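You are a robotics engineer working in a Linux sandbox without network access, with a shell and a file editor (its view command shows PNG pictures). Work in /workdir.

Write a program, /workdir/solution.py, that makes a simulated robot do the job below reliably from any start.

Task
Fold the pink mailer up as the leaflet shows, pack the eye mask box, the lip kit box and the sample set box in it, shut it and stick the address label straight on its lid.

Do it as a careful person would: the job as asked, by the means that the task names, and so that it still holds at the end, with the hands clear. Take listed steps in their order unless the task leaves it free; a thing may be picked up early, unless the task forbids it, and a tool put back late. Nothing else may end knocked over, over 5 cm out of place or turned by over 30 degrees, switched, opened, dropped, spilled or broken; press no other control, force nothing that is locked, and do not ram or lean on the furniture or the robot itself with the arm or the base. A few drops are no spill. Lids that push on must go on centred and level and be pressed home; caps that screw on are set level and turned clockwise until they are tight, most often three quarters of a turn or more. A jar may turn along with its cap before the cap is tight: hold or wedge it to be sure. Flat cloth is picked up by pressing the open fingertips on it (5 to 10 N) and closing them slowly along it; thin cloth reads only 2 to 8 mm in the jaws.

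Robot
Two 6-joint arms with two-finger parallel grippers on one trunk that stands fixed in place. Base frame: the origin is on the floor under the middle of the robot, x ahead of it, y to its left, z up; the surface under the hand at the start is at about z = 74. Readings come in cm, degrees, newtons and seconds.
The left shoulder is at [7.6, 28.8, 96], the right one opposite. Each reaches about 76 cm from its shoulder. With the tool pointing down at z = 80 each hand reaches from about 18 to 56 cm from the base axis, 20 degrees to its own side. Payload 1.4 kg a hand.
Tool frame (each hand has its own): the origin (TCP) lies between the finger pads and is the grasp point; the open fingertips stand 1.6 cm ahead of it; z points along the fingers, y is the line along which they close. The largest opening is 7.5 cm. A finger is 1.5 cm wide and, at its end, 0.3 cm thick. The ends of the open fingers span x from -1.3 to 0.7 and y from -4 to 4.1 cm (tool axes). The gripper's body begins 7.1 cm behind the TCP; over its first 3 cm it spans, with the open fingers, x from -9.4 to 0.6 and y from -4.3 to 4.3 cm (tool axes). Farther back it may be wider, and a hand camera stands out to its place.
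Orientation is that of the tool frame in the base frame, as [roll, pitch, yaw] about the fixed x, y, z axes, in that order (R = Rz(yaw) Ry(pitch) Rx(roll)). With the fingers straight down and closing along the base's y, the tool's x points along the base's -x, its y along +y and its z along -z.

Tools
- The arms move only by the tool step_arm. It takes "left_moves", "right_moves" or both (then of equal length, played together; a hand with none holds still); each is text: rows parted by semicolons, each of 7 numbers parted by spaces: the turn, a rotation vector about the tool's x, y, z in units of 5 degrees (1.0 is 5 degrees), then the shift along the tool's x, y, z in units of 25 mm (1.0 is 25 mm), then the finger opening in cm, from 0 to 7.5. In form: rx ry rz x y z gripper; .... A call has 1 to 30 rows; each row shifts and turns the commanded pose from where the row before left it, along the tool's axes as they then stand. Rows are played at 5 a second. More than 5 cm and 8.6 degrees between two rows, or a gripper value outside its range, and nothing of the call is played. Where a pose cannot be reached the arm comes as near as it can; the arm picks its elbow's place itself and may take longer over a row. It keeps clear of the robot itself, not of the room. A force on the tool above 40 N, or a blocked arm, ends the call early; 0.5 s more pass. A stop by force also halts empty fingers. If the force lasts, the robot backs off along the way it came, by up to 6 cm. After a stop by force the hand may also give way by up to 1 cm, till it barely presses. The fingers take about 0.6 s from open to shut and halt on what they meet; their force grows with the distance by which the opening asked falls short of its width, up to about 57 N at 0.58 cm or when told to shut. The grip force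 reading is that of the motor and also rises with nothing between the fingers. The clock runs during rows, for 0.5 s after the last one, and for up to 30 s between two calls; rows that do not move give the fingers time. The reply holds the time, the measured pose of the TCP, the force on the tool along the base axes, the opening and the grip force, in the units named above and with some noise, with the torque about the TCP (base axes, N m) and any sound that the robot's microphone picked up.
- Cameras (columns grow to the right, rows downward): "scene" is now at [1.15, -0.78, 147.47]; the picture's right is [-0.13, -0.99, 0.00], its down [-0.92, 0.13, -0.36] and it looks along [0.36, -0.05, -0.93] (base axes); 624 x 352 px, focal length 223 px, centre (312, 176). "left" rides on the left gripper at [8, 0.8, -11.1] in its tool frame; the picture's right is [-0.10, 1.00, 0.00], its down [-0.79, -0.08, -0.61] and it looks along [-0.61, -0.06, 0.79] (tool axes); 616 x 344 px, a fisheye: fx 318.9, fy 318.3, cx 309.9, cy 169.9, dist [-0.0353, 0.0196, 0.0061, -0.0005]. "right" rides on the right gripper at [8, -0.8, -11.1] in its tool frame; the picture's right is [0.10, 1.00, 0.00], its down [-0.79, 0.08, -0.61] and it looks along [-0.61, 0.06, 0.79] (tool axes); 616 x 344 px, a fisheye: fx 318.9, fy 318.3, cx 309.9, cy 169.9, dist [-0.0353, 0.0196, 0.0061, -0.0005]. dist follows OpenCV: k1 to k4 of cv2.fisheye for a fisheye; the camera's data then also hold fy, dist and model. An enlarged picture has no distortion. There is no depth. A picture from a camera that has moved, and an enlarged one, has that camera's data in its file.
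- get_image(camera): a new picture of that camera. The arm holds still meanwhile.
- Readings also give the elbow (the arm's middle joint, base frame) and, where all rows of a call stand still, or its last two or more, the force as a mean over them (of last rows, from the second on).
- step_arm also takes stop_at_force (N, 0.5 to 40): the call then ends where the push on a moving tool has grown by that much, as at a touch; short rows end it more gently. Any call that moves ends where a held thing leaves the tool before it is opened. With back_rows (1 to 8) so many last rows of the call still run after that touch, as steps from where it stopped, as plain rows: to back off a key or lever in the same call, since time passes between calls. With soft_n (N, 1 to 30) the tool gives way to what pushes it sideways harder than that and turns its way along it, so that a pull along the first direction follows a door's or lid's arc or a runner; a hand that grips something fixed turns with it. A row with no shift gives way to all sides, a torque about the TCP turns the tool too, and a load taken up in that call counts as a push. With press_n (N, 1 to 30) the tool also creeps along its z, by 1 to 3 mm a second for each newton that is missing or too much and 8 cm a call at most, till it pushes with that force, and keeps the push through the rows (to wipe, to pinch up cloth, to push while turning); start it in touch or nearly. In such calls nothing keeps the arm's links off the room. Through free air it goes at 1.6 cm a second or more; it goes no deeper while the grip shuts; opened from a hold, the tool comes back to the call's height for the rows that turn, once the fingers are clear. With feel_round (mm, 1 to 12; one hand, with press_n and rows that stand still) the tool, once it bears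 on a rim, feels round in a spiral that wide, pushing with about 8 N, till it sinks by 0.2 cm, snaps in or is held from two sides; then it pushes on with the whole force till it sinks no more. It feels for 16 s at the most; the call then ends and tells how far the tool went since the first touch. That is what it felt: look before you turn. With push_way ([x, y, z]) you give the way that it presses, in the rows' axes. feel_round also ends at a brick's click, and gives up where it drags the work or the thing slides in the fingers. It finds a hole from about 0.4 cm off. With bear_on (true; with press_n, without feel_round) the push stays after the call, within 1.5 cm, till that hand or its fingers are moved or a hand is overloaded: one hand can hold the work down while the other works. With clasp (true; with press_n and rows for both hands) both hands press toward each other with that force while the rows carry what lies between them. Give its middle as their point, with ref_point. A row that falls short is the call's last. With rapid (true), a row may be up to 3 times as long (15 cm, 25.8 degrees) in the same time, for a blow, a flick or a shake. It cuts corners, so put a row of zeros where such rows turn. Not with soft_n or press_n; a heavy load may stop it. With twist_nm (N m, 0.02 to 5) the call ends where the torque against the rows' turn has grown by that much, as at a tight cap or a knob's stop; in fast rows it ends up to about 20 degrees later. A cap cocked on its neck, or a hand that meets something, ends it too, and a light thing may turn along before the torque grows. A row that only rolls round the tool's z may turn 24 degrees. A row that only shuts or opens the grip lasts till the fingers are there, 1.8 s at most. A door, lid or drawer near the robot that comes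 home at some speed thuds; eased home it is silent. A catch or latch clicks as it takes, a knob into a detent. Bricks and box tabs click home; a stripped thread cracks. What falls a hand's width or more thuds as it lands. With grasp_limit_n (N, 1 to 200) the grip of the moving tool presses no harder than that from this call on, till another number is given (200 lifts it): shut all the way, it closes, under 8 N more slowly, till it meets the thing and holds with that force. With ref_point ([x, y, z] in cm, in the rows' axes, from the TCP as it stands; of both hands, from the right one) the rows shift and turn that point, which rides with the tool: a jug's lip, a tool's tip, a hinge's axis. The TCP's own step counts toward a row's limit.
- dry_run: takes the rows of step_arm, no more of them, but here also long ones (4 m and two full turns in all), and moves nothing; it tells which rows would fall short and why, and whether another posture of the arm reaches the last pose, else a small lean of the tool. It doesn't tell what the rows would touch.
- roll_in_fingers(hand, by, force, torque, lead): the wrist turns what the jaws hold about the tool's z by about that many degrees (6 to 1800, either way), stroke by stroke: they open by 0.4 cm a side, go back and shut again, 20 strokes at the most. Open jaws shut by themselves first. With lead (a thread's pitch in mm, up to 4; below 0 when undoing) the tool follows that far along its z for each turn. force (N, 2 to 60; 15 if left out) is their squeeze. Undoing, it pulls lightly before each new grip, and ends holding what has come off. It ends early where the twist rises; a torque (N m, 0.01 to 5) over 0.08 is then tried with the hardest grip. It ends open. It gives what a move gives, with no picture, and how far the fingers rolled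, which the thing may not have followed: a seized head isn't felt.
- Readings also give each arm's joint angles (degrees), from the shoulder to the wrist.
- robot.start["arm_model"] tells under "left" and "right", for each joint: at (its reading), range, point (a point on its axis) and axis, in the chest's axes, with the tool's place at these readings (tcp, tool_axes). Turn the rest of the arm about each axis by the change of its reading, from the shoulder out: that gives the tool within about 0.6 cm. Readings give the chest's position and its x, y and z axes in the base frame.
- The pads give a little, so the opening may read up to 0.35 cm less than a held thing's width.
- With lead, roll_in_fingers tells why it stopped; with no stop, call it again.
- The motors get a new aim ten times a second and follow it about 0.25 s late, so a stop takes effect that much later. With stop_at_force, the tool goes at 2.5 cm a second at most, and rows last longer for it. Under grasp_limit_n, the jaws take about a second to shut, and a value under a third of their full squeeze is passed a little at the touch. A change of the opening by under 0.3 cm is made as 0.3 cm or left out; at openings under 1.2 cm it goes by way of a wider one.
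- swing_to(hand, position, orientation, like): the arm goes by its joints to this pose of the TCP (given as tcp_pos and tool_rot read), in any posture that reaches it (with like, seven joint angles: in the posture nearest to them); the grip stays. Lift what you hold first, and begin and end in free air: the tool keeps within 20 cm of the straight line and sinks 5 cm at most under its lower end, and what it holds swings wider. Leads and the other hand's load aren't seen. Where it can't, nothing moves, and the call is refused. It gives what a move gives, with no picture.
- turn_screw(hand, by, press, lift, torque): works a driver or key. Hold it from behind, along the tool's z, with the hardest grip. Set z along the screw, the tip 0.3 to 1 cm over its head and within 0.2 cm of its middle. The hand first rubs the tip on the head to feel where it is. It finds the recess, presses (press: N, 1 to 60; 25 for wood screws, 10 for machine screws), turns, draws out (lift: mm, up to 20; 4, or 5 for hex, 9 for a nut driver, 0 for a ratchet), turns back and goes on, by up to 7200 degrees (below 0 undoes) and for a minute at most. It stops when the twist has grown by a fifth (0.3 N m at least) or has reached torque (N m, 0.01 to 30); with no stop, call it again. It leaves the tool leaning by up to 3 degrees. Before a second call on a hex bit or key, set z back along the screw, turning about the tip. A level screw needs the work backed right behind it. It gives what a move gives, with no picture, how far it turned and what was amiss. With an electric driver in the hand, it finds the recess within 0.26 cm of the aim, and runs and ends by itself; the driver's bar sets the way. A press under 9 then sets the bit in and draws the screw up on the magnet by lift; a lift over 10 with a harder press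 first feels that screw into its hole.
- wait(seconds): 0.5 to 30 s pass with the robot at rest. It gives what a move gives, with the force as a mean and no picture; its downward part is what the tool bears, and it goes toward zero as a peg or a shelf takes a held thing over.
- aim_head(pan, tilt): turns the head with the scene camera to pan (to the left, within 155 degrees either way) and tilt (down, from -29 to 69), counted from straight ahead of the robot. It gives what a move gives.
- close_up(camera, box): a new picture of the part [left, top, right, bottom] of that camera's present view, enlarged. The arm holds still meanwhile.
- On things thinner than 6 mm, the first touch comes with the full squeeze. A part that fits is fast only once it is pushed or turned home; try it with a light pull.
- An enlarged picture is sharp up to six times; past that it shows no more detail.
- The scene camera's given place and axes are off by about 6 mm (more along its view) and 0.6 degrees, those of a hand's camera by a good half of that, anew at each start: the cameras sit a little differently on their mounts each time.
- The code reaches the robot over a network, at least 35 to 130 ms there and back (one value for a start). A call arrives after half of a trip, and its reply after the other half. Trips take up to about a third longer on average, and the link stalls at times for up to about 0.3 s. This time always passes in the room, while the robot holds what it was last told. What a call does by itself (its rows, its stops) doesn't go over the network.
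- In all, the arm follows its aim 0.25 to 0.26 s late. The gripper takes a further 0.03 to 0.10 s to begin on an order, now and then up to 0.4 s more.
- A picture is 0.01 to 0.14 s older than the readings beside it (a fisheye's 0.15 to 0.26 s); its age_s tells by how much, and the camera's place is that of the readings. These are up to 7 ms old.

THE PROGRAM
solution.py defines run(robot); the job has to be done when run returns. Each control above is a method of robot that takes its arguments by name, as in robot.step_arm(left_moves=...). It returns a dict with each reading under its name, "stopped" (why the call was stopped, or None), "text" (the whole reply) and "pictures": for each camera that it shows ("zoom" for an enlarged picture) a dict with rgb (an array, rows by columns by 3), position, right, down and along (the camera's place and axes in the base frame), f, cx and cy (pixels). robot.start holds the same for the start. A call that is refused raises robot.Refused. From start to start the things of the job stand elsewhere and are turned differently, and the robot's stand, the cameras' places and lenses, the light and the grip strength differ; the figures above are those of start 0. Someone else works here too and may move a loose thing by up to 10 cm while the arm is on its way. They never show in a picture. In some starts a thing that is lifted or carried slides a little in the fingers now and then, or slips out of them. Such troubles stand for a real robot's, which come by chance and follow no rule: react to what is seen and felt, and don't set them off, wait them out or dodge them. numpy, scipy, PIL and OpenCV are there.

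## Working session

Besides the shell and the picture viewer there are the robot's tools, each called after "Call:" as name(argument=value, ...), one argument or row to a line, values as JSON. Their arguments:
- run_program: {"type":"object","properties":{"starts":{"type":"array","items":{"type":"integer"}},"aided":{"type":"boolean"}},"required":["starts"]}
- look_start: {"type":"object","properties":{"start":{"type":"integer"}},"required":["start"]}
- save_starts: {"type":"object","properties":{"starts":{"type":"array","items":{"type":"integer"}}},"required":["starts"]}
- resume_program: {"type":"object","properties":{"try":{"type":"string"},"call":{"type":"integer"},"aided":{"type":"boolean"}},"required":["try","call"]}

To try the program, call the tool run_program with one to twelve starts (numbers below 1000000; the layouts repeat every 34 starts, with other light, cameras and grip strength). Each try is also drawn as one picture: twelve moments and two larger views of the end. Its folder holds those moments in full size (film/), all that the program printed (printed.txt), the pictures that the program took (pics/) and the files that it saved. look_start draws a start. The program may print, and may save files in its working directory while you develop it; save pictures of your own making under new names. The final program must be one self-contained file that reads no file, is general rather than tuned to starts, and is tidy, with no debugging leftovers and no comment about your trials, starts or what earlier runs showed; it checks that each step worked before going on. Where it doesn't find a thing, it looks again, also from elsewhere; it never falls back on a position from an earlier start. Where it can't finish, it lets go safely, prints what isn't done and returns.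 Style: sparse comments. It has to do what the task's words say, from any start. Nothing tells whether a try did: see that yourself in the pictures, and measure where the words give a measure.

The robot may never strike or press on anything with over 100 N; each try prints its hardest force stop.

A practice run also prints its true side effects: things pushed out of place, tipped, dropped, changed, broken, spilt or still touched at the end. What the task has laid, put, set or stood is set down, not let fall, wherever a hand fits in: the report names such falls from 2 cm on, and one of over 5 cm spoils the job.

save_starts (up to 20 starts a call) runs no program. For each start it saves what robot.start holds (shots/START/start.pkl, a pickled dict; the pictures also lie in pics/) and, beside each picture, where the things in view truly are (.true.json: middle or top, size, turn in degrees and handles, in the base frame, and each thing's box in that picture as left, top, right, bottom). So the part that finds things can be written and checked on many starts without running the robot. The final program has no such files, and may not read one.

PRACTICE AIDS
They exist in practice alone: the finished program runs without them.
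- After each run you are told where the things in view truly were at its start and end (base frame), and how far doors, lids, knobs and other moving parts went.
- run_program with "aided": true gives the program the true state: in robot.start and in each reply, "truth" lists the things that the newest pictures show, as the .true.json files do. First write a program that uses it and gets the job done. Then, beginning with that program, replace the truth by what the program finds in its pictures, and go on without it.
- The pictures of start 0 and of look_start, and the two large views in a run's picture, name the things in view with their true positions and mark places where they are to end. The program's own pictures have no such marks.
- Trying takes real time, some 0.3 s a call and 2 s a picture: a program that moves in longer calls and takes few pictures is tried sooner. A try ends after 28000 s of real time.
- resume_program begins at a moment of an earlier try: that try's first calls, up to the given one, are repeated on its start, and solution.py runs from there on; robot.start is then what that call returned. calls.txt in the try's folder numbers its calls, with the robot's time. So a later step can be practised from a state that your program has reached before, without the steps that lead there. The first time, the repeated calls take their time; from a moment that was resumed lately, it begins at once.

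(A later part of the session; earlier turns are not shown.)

```bash
cd /workdir && cat dev/e.py && cat dev/lib.py && wc -l src/*.py dev/*.py
```

```text
def run(robot):
    job=restore(robot,"/workdir/runs/040_start4/pre.pkl"); NCALL[0]=97; rig=job.rig; m=job.m
    L,Rt=job.left,job.right; U=m.R[:,0]
    rig.go(L,L.goal.moved(-2.2*Z),speed=1)
    m=refit(job,m.bent(front=90),dict(front=2,back=5,outerR=8,innerR=4)); save(job,"pre")
    def P(u,z,g,t,l): return at(m(u,-0.3,z),side_tool(m,1,t,l),g,1)
    way=[P(*p) for p in ((19.5,1.2,0,52,10),(18.5,4.5,0,52,12),(16.5,8.0,0,52,14),(13.5,10.2,1,52,16),(10.2,11.0,4,52,18),(7.8,10.4,6.5,54,20),(6.5,8.8,7,56,20),(6.5,7.2,6.6,58,20),(6.9,6.0,6,60,20))]
    rig.go(Rt,way[0].moved(5*U+5*Z).freely(),way[0].moved(5*U),way[0])
    for a,b in ((1,5),(5,7),(7,9)):
        rig.go(Rt,*way[a:b],speed=1.5); tell(job,Rt,b,1); peek(job,Rt)
    rig.go(Rt,way[-1].pushing(-15*Z)); tell(job,Rt,"press",1); peek(job,Rt)
    rig.go(Rt,way[-1].pushing(-28*Z)); tell(job,Rt,"press",1); peek(job,Rt); see(job,uvz=(6,0,3),half=20)
    rig.call("wait",seconds=6); tell(job,Rt,"press",1); peek(job,Rt); save(job,"pressed")
    for p,F in (((6.9,5.1,4.0,45,22),15),((7.2,4.3,2.8,30,24),10),((7.75,3.6,1.9,15,25),6),((8.5,3.2,0.6,0,25),4)):
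        rig.go(Rt,P(*p).pushing(-F*Z),speed=1.0,spin=4); tell(job,Rt,p,1); peek(job,Rt)
    C=Rt.pose; rig.go(Rt,C.opened(0.6),*[C.opened(3)]*4); peek(job,Rt,"open")
def scoop_way(E,d,r,R,f,top,g=3.0):
    """E: point of the edge on the table, d inward"""
    H=E+r*d+0.15*Z
    def arc(a,rr=r,force=2.5,grip=g):
        c,s=cs(a); out=-c*d+s*Z
        return at(H+rr*out,R,grip,f,-force*out)
    return H,arc
def scoop_tool(d,tilt,f,lean=0):
    c,s=cs(tilt); n=d*c+Z*s
    return turn(n*lean)@tool(d*s-Z*c,-f*n)
def carried(pose,Q,centre,shift=np.zeros(3)):
    return pose._replace(p=centre+shift+Q@(pose.p-centre),R=Q@pose.R)
def refit(job,m,free,tag="",uvz=(0,3,4),half=34,shift=1.0,spin=3.0,lift=0,more=()):
    job.m=m; v=see(job,tag,uvz,half); fit=fit_mailer([v,*more],m,shift,spin,free,lift=lift); job.m=fit.mailer
    print("   FIT",fit.mailer.t,round(fit.mailer.yaw,1),"tilt",round(np.degrees(np.arccos(fit.mailer.R[2,2]))),{k:(round(fit.mailer[k]),float(round(fit.spread[k],1))) for k in free},round(fit.share,2),fit.count)
    cv2.imwrite(f"fit{NCALL[0]:03d}.png",draw(v,fit.mailer)); return fit.mailer
def ear_pose(m,ear,r,lean,grip,finger=0,h=3.0,sense=1):
    """fingers in the ear's plane, tips r from its crease"""
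    k=1 if ear[-1]=="R" else -1; w=1 if ear[3]=="B" else -1
    i=NAMES.index(ear); R=m.Rs[i]; c,s=cs(lean)
    return at(m.on(ear,k*(8.98+r),w*(5.9+h)),tool(R@V(-k*c,-w*s,0),k*w*sense*R[:,2]),grip,finger)
def wall_pose(m,th,grip,u=-4.5,r=3.8,lean=30,off=0,finger=0):
    """fingers along the front wall, tips r from its crease; u<0: left hand"""
    mm=m.bent(front=th); R=mm.Rs[NAMES.index("front")]; c,s=cs(lean); k=-np.sign(u)
    return at(mm.on("front",u,-5.9-r,0.15+off),tool(R@V(k*s,c,0),k*R[:,2]),grip,finger)
def pitched(m,a,**ang):
    """front end raised by a about the back crease"""
    Q=turn(-a*m.R[:,0]); c=m(0,5.9,0); return Mailer(Q@m.R,c+Q@(m.t-c),{**m.angles,**ang})
def between(a,b,t): return Mailer.lying(*(a.t+t*(b.t-a.t))[:2],a.yaw+t*wrap(b.yaw-a.yaw))
def side_tool(m,k,tilt,lean):
    """closing in the u-z plane, pointing inward by tilt and to the lid by lean; +y finger is the inner one for k=1"""
    c,s=cs(tilt); cl,sl=cs(lean)
    return tool(m.R@V(-k*s*cl,sl,-c*cl),m.R@V(-c,0,k*s))
def rolled(m,k,a,shift=np.zeros(3)):
    """floor tilted by a about the crease of side k"""
    Q=turn(k*a*m.R[:,1]); c=m(9.33*k,0,0); return Mailer(Q@m.R,c+shift+Q@(m.t-c),m.angles)
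def roll_way(m,k=1,v=-0.5):
    """(u,z of the inner fingertip's pad edge, opening, tilt, lean)"""
    pts=[(19.5,1.2,0,52,10),(18.5,4.5,0,52,12),(16.5,8.0,0,50,15),(13.5,10.2,0,42,18),(10.2,11.0,2,28,22),(7.8,10.8,4,15,25),(5.8,9.6,6,5,25),(4.6,8.0,7,0,25),(4.3,6.4,7,0,25),
         (4.6,4.8,6.2,0,25),(5.5,3.4,4.6,0,25),(6.8,2.5,3.0,0,25),(7.9,2.2,1.8,0,25)]
    return [at(m(k*u,v,z),side_tool(m,k,t,l),g,k) for u,z,g,t,l in pts]
   97 src/a_geo.py
  261 src/b_arm.py
   75 src/c_view.py
  137 src/d_model.py
  185 src/e_fit.py
   44 src/f_job.py
  136 dev/base.py
   41 dev/body.py
   30 dev/clear.py
   72 dev/dbg.py
   17 dev/draw.py
   32 dev/dry.py
   16 dev/e.py
   27 dev/e034.py
   23 dev/e035.py
   26 dev/e1.py
    4 dev/env.py
  106 dev/fit.py
   22 dev/geo.py
   41 dev/lib.py
   80 dev/model.py
   11 dev/mont.py
   10 dev/t.py
   14 dev/t2.py
   24 dev/t3.py
 1531 total
```

```bash
cd /workdir && cat src/a_geo.py src/b_arm.py
```

```text
"""Fold the pink mailer, pack the three boxes, shut it and stick on the label."""
import re
from collections import namedtuple

import cv2
import numpy as np
from scipy.spatial.transform import Rotation

TABLE = 74.0
HANDS = ("left", "right")
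X, Y, Z = np.eye(3)
TIP = 1.6 * Z
TRUNK = np.array([16.4, 39.4, 87.5])
DOWN = np.diag([-1.0, 1.0, -1.0])


class Failed(Exception):
    """A step of the job could not be done."""


def V(*a):
    return np.array(a, float)


def unit(v):
    return np.asarray(v, float) / np.linalg.norm(v)


def cs(a):
    return np.cos(np.radians(a)), np.sin(np.radians(a))


def wrap(a, period=360.0):
    return (a + period / 2) % period - period / 2


def turn(v):
    return cv2.Rodrigues(np.radians(np.asarray(v, float)))[0]


def rotvec(R):
    return np.degrees(Rotation.from_matrix(R).as_rotvec())


def rx(a):
    return turn(a * X)


def ry(a):
    return turn(a * Y)


def rz(a):
    return turn(a * Z)


def ori(heading, tilt=0.0, roll=0.0):
    """Fingers tilted from straight down towards the heading, then rolled."""
    return rz(heading) @ ry(-tilt) @ DOWN @ rz(roll)


def bearing(v):
    return float(np.degrees(np.arctan2(v[1], v[0])))


class Pose(namedtuple("Pose", "p R grip push free", defaults=(None, np.zeros(3), False))):
    """A pose of a hand. push: the force (N) of the fingertips; free: reached by the joints, not in a line."""

    def moved(self, shift):
        return self._replace(p=self.p + shift, push=np.zeros(3))

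    def back(self, distance):
        return self.moved(-distance * self.R[:, 2])

    def opened(self, grip):
        return self._replace(grip=grip)

    def pushing(self, push):
        return self._replace(push=push)

    def freely(self):
        return self._replace(free=True)


def at(point, R, grip=None, finger=0, push=np.zeros(3)):
    """Pose with a fingertip (finger = +-1) or the middle of both tips at the point."""
    offset = TIP + (finger * grip / 2 * Y if finger else 0)
    return Pose(np.asarray(point, float) - R @ offset, R, grip, push)


def tool(along, closing):
    """Orientation with the fingers pointing along one direction and the tool's y nearest to the other."""
    z = unit(along)
    x = unit(np.cross(closing, z))
    return np.c_[x, np.cross(z, x), z]


class Arm:
    """Kinematics of one arm, with the errors between its readings and its true pose."""
    USED = [0, 1, 3, 4, 5, 6]
    # joint zeros, mount of the arm, mount of the camera (degrees, cm)
    SPREAD = V(1.2, 1.2, 1.2, 1.8, 1.3, 2.2, .3, .3, .3, .6, .6, .05, .3, .3, .3, .25, .25, .25)
    SAG = V(0, 0.09, 0.15, 0.25, 0.45, 0)
    FRICTION = V(0.3, 0.7, 0.45, 0.45, 0.45, 0.35)
    STIFFNESS = V(1.4, 1.4, 1.4, 0.175, 0.175, 0.175)

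    def __init__(self, name, start):
        model, chest = start["arm_model"][name], V(*start["chest position"])
        self.name = name
        self.side = 1 if name == "left" else -1
        self.zero = np.array(model["at"])[self.USED]
        self.limits = np.array(model["range"])[self.USED]
        self.points = np.array(model["point"])[self.USED] + chest
        self.axes = np.array([unit(model["axis"][i]) for i in self.USED])
        self.tcp = model["tcp"] + chest
        u, _, vt = np.linalg.svd(np.array(model["tool_axes"]).T)
        self.tool = u @ vt
        self.error = np.zeros(len(self.SPREAD))
        self.q = self.zero.copy()
        self.read(start)
        self.sync(self.read_p, self.read_R)
        self.grip = float(np.clip(self.opening, 0, 7.5))

    def forward(self, q):
        R, t, points, axes = np.eye(3), np.zeros(3), [], []
        for axis, point, angle in zip(self.axes, self.points, q - self.zero):
            points.append(R @ point + t)
            axes.append(R @ axis)
            Q = turn(axis * angle)
            t = t + R @ (point - Q @ point)
            R = R @ Q
        return R @ self.tcp + t, R @ self.tool, np.array(points), np.array(axes)

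    def inverse(self, p, R, q=None, margin=0.0):
        """Joint angles for a pose and how far they miss it."""
        if q is None:
            heading = self.axes[0, 2] * bearing(p - 24 * R[:, 2] - self.points[0])
            q = V(heading, 35, 110, 20, 90, 0)
        for _ in range(40):
            p1, R1, points, axes = self.forward(q)
            miss = np.r_[p - p1, 20 * cv2.Rodrigues(R @ R1.T)[0].ravel()]
            if np.linalg.norm(miss) < 0.005:
                break
            J = np.r_[np.cross(axes, p1 - points).T, 20 * axes.T]
            step = np.degrees(np.linalg.solve(J.T @ J + 0.3 * np.eye(6), J.T @ miss))
            step *= min(1, 20 / np.abs(step).max())
            q = np.clip(q + step, self.limits[:, 0] + margin, self.limits[:, 1] - margin)
            q[2] = max(q[2], 12)
        return q, float(np.linalg.norm(miss))

    def sag(self, q):
        p, R, points, axes = self.forward(q)
        masses = ((points[1:3].mean(0), 2, 0.9), (points[2:4].mean(0), 3, 1.2),
                  (points[4], 4, 0.4), (p - 11 * R[:, 2], 6, 0.9))
        torque = np.zeros(6)
        for centre, joints, kg in masses:
            torque[:joints] -= 0.098 * kg * np.cross(axes, centre - points)[:joints, 2]
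        return self.SAG * (torque - V(0, 7, 0, 0, 0, 0))

    def true_pose(self, q, error=None):
        e = self.error if error is None else error
        p, R = self.forward(q + e[:6] + self.sag(q))[:2]
        Q = turn(e[9:12])
        return self.points[0] + e[6:9] + Q @ (p - self.points[0]), Q @ R

    def joints_for(self, pose, near=None):
        """Joint readings at which the hand truly has this pose, and by how much it falls short."""
        e, Q = self.error, turn(self.error[9:12])
        p = self.points[0] + Q.T @ (pose.p - self.points[0] - e[6:9])
        q, miss = self.inverse(p, Q.T @ pose.R, None if near is None else near + e[:6], -5.0)
        q = q - e[:6] - self.sag(q)
        return q, miss + np.maximum(0, np.maximum(self.limits[:, 0] + 1.5 - q, q - self.limits[:, 1] + 1.5)).sum()

    def reaches(self, poses):
        q = None
        for pose in poses:
            q, miss = self.joints_for(pose, q)
            if miss > 0.1:
                return False
        return True

    def links(self, q):
        """Spheres (centres, radii) along the forearm, the wrist, the hand, its fingers and its camera."""
        p, R, points, _ = self.forward(q)
        hand = p + V((-3.8, 0, -18.4), (-4.4, 0, -9), (-3, 0, -5), TIP, (0, 0, -14), (8.5, 0, -12)) @ R.T
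        ends = ((points[2], 6.0, points[3], 6.0), (points[3], 4.7, points[4], 4.7), (hand[0], 4.3, hand[1], 5.3),
                (hand[2], 3.0, hand[3], 0.0), (hand[4], 1.5, hand[5], 1.5))
        spheres = np.vstack([np.linspace(np.r_[a, r], np.r_[b, s], 7) for a, r, b, s in ends])
        return spheres[:, :3], spheres[:, 3]

    def gap(self, q, other, other_q):
        (a, r), (b, s) = self.links(q), other.links(other_q)
        return (np.linalg.norm(a[:, None] - b, axis=2) - r[:, None] - s).min()

    def room(self, q):
        """How far the arm stays from the trunk, the table and the ends of its joints' ranges."""
        centres, radii = self.links(q)
        beyond = np.abs(centres) - TRUNK
        trunk = np.linalg.norm(np.maximum(beyond, 0), axis=1) + np.minimum(beyond.max(1), 0) - radii
        table = (centres[:, 2] - radii - TABLE)[np.r_[0:21, 28:35]]
        return min(trunk.min(), table.min(), np.minimum(q - self.limits[:, 0], self.limits[:, 1] - q).min() / 3)

    def rate(self, poses):
        """The least room along the poses (below zero where they are out of reach), and the joints at each."""
        q, worst, joints = None, np.inf, []
        for pose in poses:
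            q, miss = self.joints_for(pose, q)
            worst = min(worst, self.room(q) - miss)
            joints.append(q)
        return worst, joints

    def read(self, reply):
        self.read_p = V(*reply[self.name + "_tcp_pos"])
        self.read_R = Rotation.from_euler("xyz", reply[self.name + "_tool_rot"], degrees=True).as_matrix()
        self.q = self.inverse(self.read_p, self.read_R, np.array(reply[self.name + "_joint angles"])[self.USED], -5.0)[0]
        self.opening = reply[self.name + "_opening"]
        self.force = V(*reply[self.name + "_contact_force"])

    def sync(self, p, R):
        self.sent = (p, R)
        self.aim = self.inverse(p, R, self.q, -5.0)[0]
        self.lead, self.push = np.zeros(6), np.zeros(3)

    @property
    def pose(self):
        return Pose(*self.true_pose(self.q), self.opening)

    @property
    def goal(self):
        return Pose(*self.true_pose(self.aim), self.grip, self.push)

    def tip(self, finger=0):
        p, R, opening = self.pose[:3]
        return p + R @ (TIP + finger * opening / 2 * Y)

    def counts(self, way, speed, spin):
        """How many steps each leg of the way takes."""
        legs = zip([self.goal, *way], way)
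        return [int(np.ceil(max(np.linalg.norm(b.p - a.p) / speed, np.linalg.norm(rotvec(a.R.T @ b.R)) / spin,
                                np.linalg.norm(b.push - a.push) / 3.5, 0.5) - 0.02)) for a, b in legs]

    def plan(self, way, counts):
        """Evenly spaced steps along the way: joint readings, opening and push."""
        last, q, out = self.goal, self.aim, []
        for pose, count in zip(way, counts):
            pose = pose._replace(grip=last.grip) if pose.grip is None else pose
            if pose.free:
                out += self.travel(q, last.grip, pose)
                last, q = pose, out[-1][0]
                continue
            swing = rotvec(last.R.T @ pose.R)
            for k in np.arange(1, count + 1) / count:
                q, miss = self.joints_for(Pose(last.p + k * (pose.p - last.p), last.R @ turn(k * swing)), q)
                if miss > 3.0:
                    raise Failed(f"the {self.name} hand cannot reach {np.round(pose.p)}")
                out.append((np.clip(q, self.limits[:, 0] + 1.5, self.limits[:, 1] - 1.5),
                            last.grip + k * (pose.grip - last.grip), last.push + k * (pose.push - last.push)))
            last = pose
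        return out

    def travel(self, q, grip, pose):
        """Steps that take the joints straight from q to the pose."""
        end, miss = self.joints_for(pose)
        if miss > 3.0:
            raise Failed(f"the {self.name} hand cannot reach {np.round(pose.p)}")
        end = np.clip(end, self.limits[:, 0] + 1.5, self.limits[:, 1] - 1.5)
        hands = [self.forward(q + k * (end - q))[:2] for k in np.linspace(0, 1, 9)]
        fastest = max(max(np.linalg.norm(b[0] - a[0]) / 3.6, np.linalg.norm(rotvec(a[1].T @ b[1])) / 6.5)
                      for a, b in zip(hands, hands[1:]))
        count = int(8 * fastest) + 1
        return [(q + k * (end - q), grip + k * (pose.grip - grip), np.zeros(3)) for k in np.arange(1, count + 1) / count]

    def rows(self, steps):
        """Rows for step_arm; each joint is led by its friction and by the push that it has to give."""
        out = []
        for q, grip, push in steps:
            p, R, points, axes = self.forward(q)
            torque = np.cross(axes, p + R @ TIP - points) / 100 @ np.c_[push, self.push]
            give, before = (torque / self.STIFFNESS[:, None]).T
            self.lead = np.clip(self.lead + 4 * (q - self.aim) + give - before, -self.FRICTION, self.FRICTION)
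            p, R = self.forward(np.clip(q + self.lead + give, self.limits[:, 0] + 0.5, self.limits[:, 1] - 0.5))[:2]
            p0, R0 = self.sent
            swing, shift = rotvec(R0.T @ R), R0.T @ (p - p0)
            part = 1 / max(1, np.linalg.norm(swing) / 8.5, np.linalg.norm(shift) / 4.9)
            p, R = p0 + part * R0 @ shift, R0 @ turn(part * swing)
            row = np.r_[part * swing / 5, part * shift / 2.5, np.clip(grip, 0, 7.5)]
            out.append(" ".join(f"{x:.4f}" for x in row))
            self.sent, self.aim, self.grip, self.push = (p, R), q, grip, push
        return "; ".join(out)


class Rig:
    """The robot, moved and read in true coordinates."""
    HEAD_SPREAD = V(.45, .45, .7, .45, .45, .45)

    def __init__(self, robot):
        self.robot = robot
        self.left, self.right = (Arm(name, robot.start) for name in HANDS)
        self.arms = {"left": self.left, "right": self.right}
        self.head_error = np.zeros(6)
        self.scene = robot.start["pictures"]["scene"]
        self.reply = robot.start

    def call(self, name, **args):
        self.reply = getattr(self.robot, name)(**args)
        for arm in self.arms.values():
            if arm.name + "_tcp_pos" in self.reply:
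                arm.read(self.reply)
        return self.reply

    def move(self, ways, speed=3.0, spin=6.5, together=False, **options):
        """Play the ways {arm: [poses]}; speed in cm and spin in degrees a row. together: pose for pose in step."""
        counts = {arm: arm.counts(way, speed, spin) for arm, way in ways.items()}
        if together:
            counts = dict.fromkeys(ways, np.max(list(counts.values()), 0))
        plans = {arm: arm.plan(way, counts[arm]) for arm, way in ways.items()}
        count, done, self.heard = max(map(len, plans.values())), 0, ""
        plans = {arm: steps + steps[-1:] * (count - len(steps)) for arm, steps in plans.items()}
        while done < count:
            rows = {arm.name + "_moves": arm.rows(steps[done:done + 30]) for arm, steps in plans.items()}
            reply = self.call("step_arm", **rows, **options)
            self.heard += reply["text"]
            if not reply["stopped"] and "out of reach" not in reply["text"]:
                done += 30
                continue
            for arm in plans:
                arm.sync(arm.read_p, arm.read_R)
            slip = re.search(r"row (\d+)[^:]*: the held thing left", reply["text"])
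            if not slip:
                return False
            done += max(int(slip[1]) - 1, 1)
        return True

    def go(self, arm, *way, **options):
        return self.move({arm: way}, **options)

    def swing(self, arm, pose):
        q = arm.joints_for(pose)[0]
        p, R = arm.forward(q)[:2]
        self.call("swing_to", hand=arm.name, position=p.tolist(), like=np.insert(q, 2, 0).tolist(),
                  orientation=Rotation.from_matrix(R).as_euler("xyz", degrees=True).tolist())
        arm.sync(p, R)

    def hand_view(self, arm):
        return View(self.call("get_image", camera=arm.name)["pictures"][arm.name], self, arm)

    def scene_view(self, centre=None, half=None):
        """The whole scene, or an enlargement that spans half (cm) to each side of the centre."""
        if centre is None:
            self.scene = self.call("get_image", camera="scene")["pictures"]["scene"]
            return View(self.scene, self)
        whole = View(self.scene, self)
        reach = self.scene["f"] * half / ((centre - whole.eye) @ whole.axes[2]) * whole.size / whole.size[0]
        middle = np.clip(whole.px(centre), reach, whole.size - reach)
        box = np.r_[middle - reach, middle + reach].astype(int).tolist()
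        return View(self.call("close_up", camera="scene", box=box)["pictures"]["zoom"], self)
```

Call:
resume_program(
  try="040_start4",
  call=97,
  aided=true,
)

```text
start 4: the program ran to its end; ended at 388 s after 27 calls; force stops 0; side effects: parcel front is still touched; parcel right inner is still touched; picture: runs/052_start4/film.png
truly, at the start (base frame, cm): pink mailer middle [36.6, -5.0, 74.1], turned -91.0 degrees; eye mask box middle [46.0, -43.1, 74.8], turned -52.0 degrees; pink mailer inside top [37.0, -5.0, 74.3], turned -91.0 degrees; lip kit box middle [29.1, -38.5, 74.8], turned -45.0 degrees; sample set box middle [51.3, -26.4, 74.8], turned 76.0 degrees; address label middle [39.3, 32.5, 81.5], turned -111.0 degrees; pink mailer right inner wall middle [36.3, -24.4, 74.1], turned to 0.0 degrees (shut 90.0, open 0.0); label feeder middle [42.6, 31.2, 77.7], turned -111.0 degrees; pink mailer right wall top middle [36.4, -21.0, 74.1], turned to 0.0 degrees (shut 90.0, open 0.0); pink mailer right front ear middle [27.5, -16.5, 74.1], turned to -0.0 degrees (shut 90.0, open 0.0); pink mailer right outer wall middle [36.4, -17.5, 74.1], turned to -0.0 degrees (shut 90.0, open 0.0); pink mailer right back ear middle [45.4, -16.8, 74.1], turned to 0.0 degrees (shut 90.0, open 0.0); pink mailer front wall middle [27.6, -4.9, 74.1], turned to 0.0 degrees (shut 90.0, open 0.0); pink mailer left inner wall middle [37.0, 14.4, 74.1], turned to 0.0 degrees (shut 90.0, open 0.0); mailer leaflet middle [63.4, 36.2, 87.3], turned -90.0 degrees; pink mailer left wall top middle [36.9, 11.0, 74.1], turned to 0.0 degrees (shut 90.0, open 0.0)
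truly, at the end (base frame, cm): pink mailer middle [42.9, -1.4, 74.2], turned -94.0 degrees; eye mask box middle [46.0, -43.1, 74.8], turned -52.0 degrees; pink mailer inside top [43.3, -1.5, 74.3], turned -94.0 degrees; lip kit box middle [29.1, -38.5, 74.8], turned -45.0 degrees; sample set box middle [51.3, -26.4, 74.8], turned 76.0 degrees; address label middle [39.3, 32.5, 81.5], turned -111.0 degrees; pink mailer right wall top middle [42.3, -10.7, 80.8], turned to 39.2 degrees (shut 90.0, open 0.0); pink mailer right inner wall middle [42.4, -8.7, 78.5], turned to 107.1 degrees (shut 90.0, open 0.0); pink mailer right outer wall middle [42.3, -10.8, 77.4], turned to 88.7 degrees (shut 90.0, open 0.0); pink mailer right front ear middle [39.1, -10.2, 77.2], turned to 89.5 degrees (shut 90.0, open 0.0); pink mailer right back ear middle [46.1, -10.7, 77.6], turned to 89.2 degrees (shut 90.0, open 0.0); pink mailer left front ear middle [38.0, 10.6, 77.3], turned to 1.2 degrees (shut 90.0, open 0.0); pink mailer front wall middle [37.1, -1.0, 77.4], turned to 90.7 degrees (shut 90.0, open 0.0); pink mailer left outer wall middle [43.8, 11.0, 74.2], turned to 0.5 degrees (shut 90.0, open 0.0); pink mailer back wall middle [49.4, -1.9, 77.3], turned to 79.6 degrees (shut 90.0, open 0.0); pink mailer right lid wing middle [50.8, -12.5, 85.9], turned to -9.9 degrees (shut 90.0, open 0.0)
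truly, parts that move: pink mailer right inner wall turns from 90 (shut) to 0 (open) degrees: 0 at the start, 0 to 123.8 on the way, 107.1 at the end; pink mailer right wall top turns from 90 (shut) to 0 (open) degrees: 0 at the start, 0 to 61.8 on the way, 39.2 at the end; pink mailer right front ear turns from 90 (shut) to 0 (open) degrees: -0 at the start, -0 to 90.1 on the way, 89.5 at the end; pink mailer right outer wall turns from 90 (shut) to 0 (open) degrees: -0 at the start, -0 to 90.5 on the way, 88.7 at the end; pink mailer right back ear turns from 90 (shut) to 0 (open) degrees: 0 at the start, 0 to 99.5 on the way, 89.2 at the end; pink mailer front wall turns from 90 (shut) to 0 (open) degrees: 0 at the start, 0 to 91.5 on the way, 90.7 at the end; pink mailer left inner wall turns from 90 (shut) to 0 (open) degrees: 0 at the start, -0.8 to 0 on the way, -0.5 at the end; pink mailer left wall top turns from 90 (shut) to 0 (open) degrees: 0 at the start, -0.7 to 0 on the way, -0.4 at the end
earBR': 92.4, 'earFL': 1.2, 'front': 91.4, 'back': 74.1}
press [109] right tip [ 7.51 -0.14  5.13] goal [ 6.9 -0.3  6. ] F [-1.53  0.59 25.  ] dq [-0.63  0.45  0.09  1.05  1.65 -1.75] open 6.24
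PEEK 110  {'M': ([42.8, -1.3, 74.2], -94.0, 0), 'outerR': 89.1, 'topR': 49.3, 'earFR': 89.5, 'innerR': 73.1, 'earBR': 92.1, 'earFL': 1.2, 'front': 91.4, 'back': 74.3}
SEE 111  {'M': ([42.8, -1.3, 74.2], -94.0, 0), 'outerR': 89.1, 'topR': 49.3, 'earFR': 89.5, 'innerR': 73.1, 'earBR': 92.1, 'earFL': 1.2, 'front': 91.4, 'back': 74.4}
press [112] right tip [ 7.62 -0.1   5.06] goal [ 6.9 -0.3  6. ] F [-1.62  0.49 23.1 ] dq [-0.74  0.41  0.13  1.2   1.86 -1.82] open 6.2
PEEK 113  {'M': ([42.8, -1.3, 74.2], -94.0, 0), 'outerR': 87.5, 'topR': 53.8, 'earFR': 89.4, 'innerR': 71.6, 'earBR': 88.7, 'earFL': 1.2, 'front': 91.4, 'back': 75.7}
SAVED pressed after call 113 t None
(6.9, 5.1, 4.0, 45, 22) [114] right tip [ 7.22 -0.13  4.77] goal [ 6.9  -0.3   5.09] F [-1.08  1.23  9.6 ] dq [ 0.15 -0.2   0.25 -0.14  1.6  -0.84] open 3.86
PEEK 115  {'M': ([42.8, -1.3, 74.2], -94.0, 0), 'outerR': 88.3, 'topR': 47.5, 'innerR': 90.2, 'earFR': 89.5, 'earBR': 89.0, 'earFL': 1.2, 'front': 91.5, 'back': 76.1}
   NOTE 116 stopped in row 4 (right hand): the held thing left the tool; the commanded pose is now the measured one
(7.2, 4.3, 2.8, 30, 24) [117] right tip [ 7.36 -0.07  4.62] goal [ 7.21 -0.31  4.29] F [-1.37  1.01  5.3 ] dq [-0.07 -0.76  0.48 -0.81  0.27 -0.67] open 2.61
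PEEK 118  {'M': ([42.8, -1.3, 74.2], -94.0, 0), 'topR': 40.6, 'outerR': 89.1, 'innerR': 107.3, 'earFR': 89.5, 'earBR': 89.3, 'earFL': 1.2, 'front': 91.2, 'back': 76.9}
(7.75, 3.6, 1.9, 15, 25) [119] right tip [ 7.45 -0.19  4.33] goal [ 7.76 -0.31  3.59] F [ 0.99 -2.85  9.3 ] dq [-0.06 -1.05 -0.17  0.55 -0.49  0.09] open 2.11
PEEK 120  {'M': ([42.9, -1.3, 74.2], -94.0, 0), 'topR': 42.2, 'innerR': 110.8, 'outerR': 89.3, 'earFR': 89.5, 'earBR': 89.3, 'earFL': 1.2, 'front': 91.2, 'wingR': -9.9, 'back~': 79}
(8.5, 3.2, 0.6, 0, 25) [121] right tip [ 8.37 -0.14  3.77] goal [ 8.52 -0.31  3.19] F [ 0.33 -0.38  6.1 ] dq [-0.05 -0.83 -0.23  0.72  0.36  0.6 ] open 0.92
PEEK 122  {'M': ([42.9, -1.3, 74.2], -94.0, 0), 'topR': 52.6, 'innerR': 123.7, 'outerR': 90.5, 'earFR': 90.1, 'earBR': 90.0, 'earFL': 1.2, 'front': 91.3, 'wingR': -9.9, 'back~': 81}
PEEK 124 open {'M': ([42.9, -1.4, 74.2], -94.0, 0), 'topR': 39.2, 'innerR': 107.1, 'outerR': 88.7, 'earFR': 89.5, 'earBR': 89.2, 'earFL': 1.2, 'front': 90.7, 'back': 79.6, 'wingR': -9.9}
```

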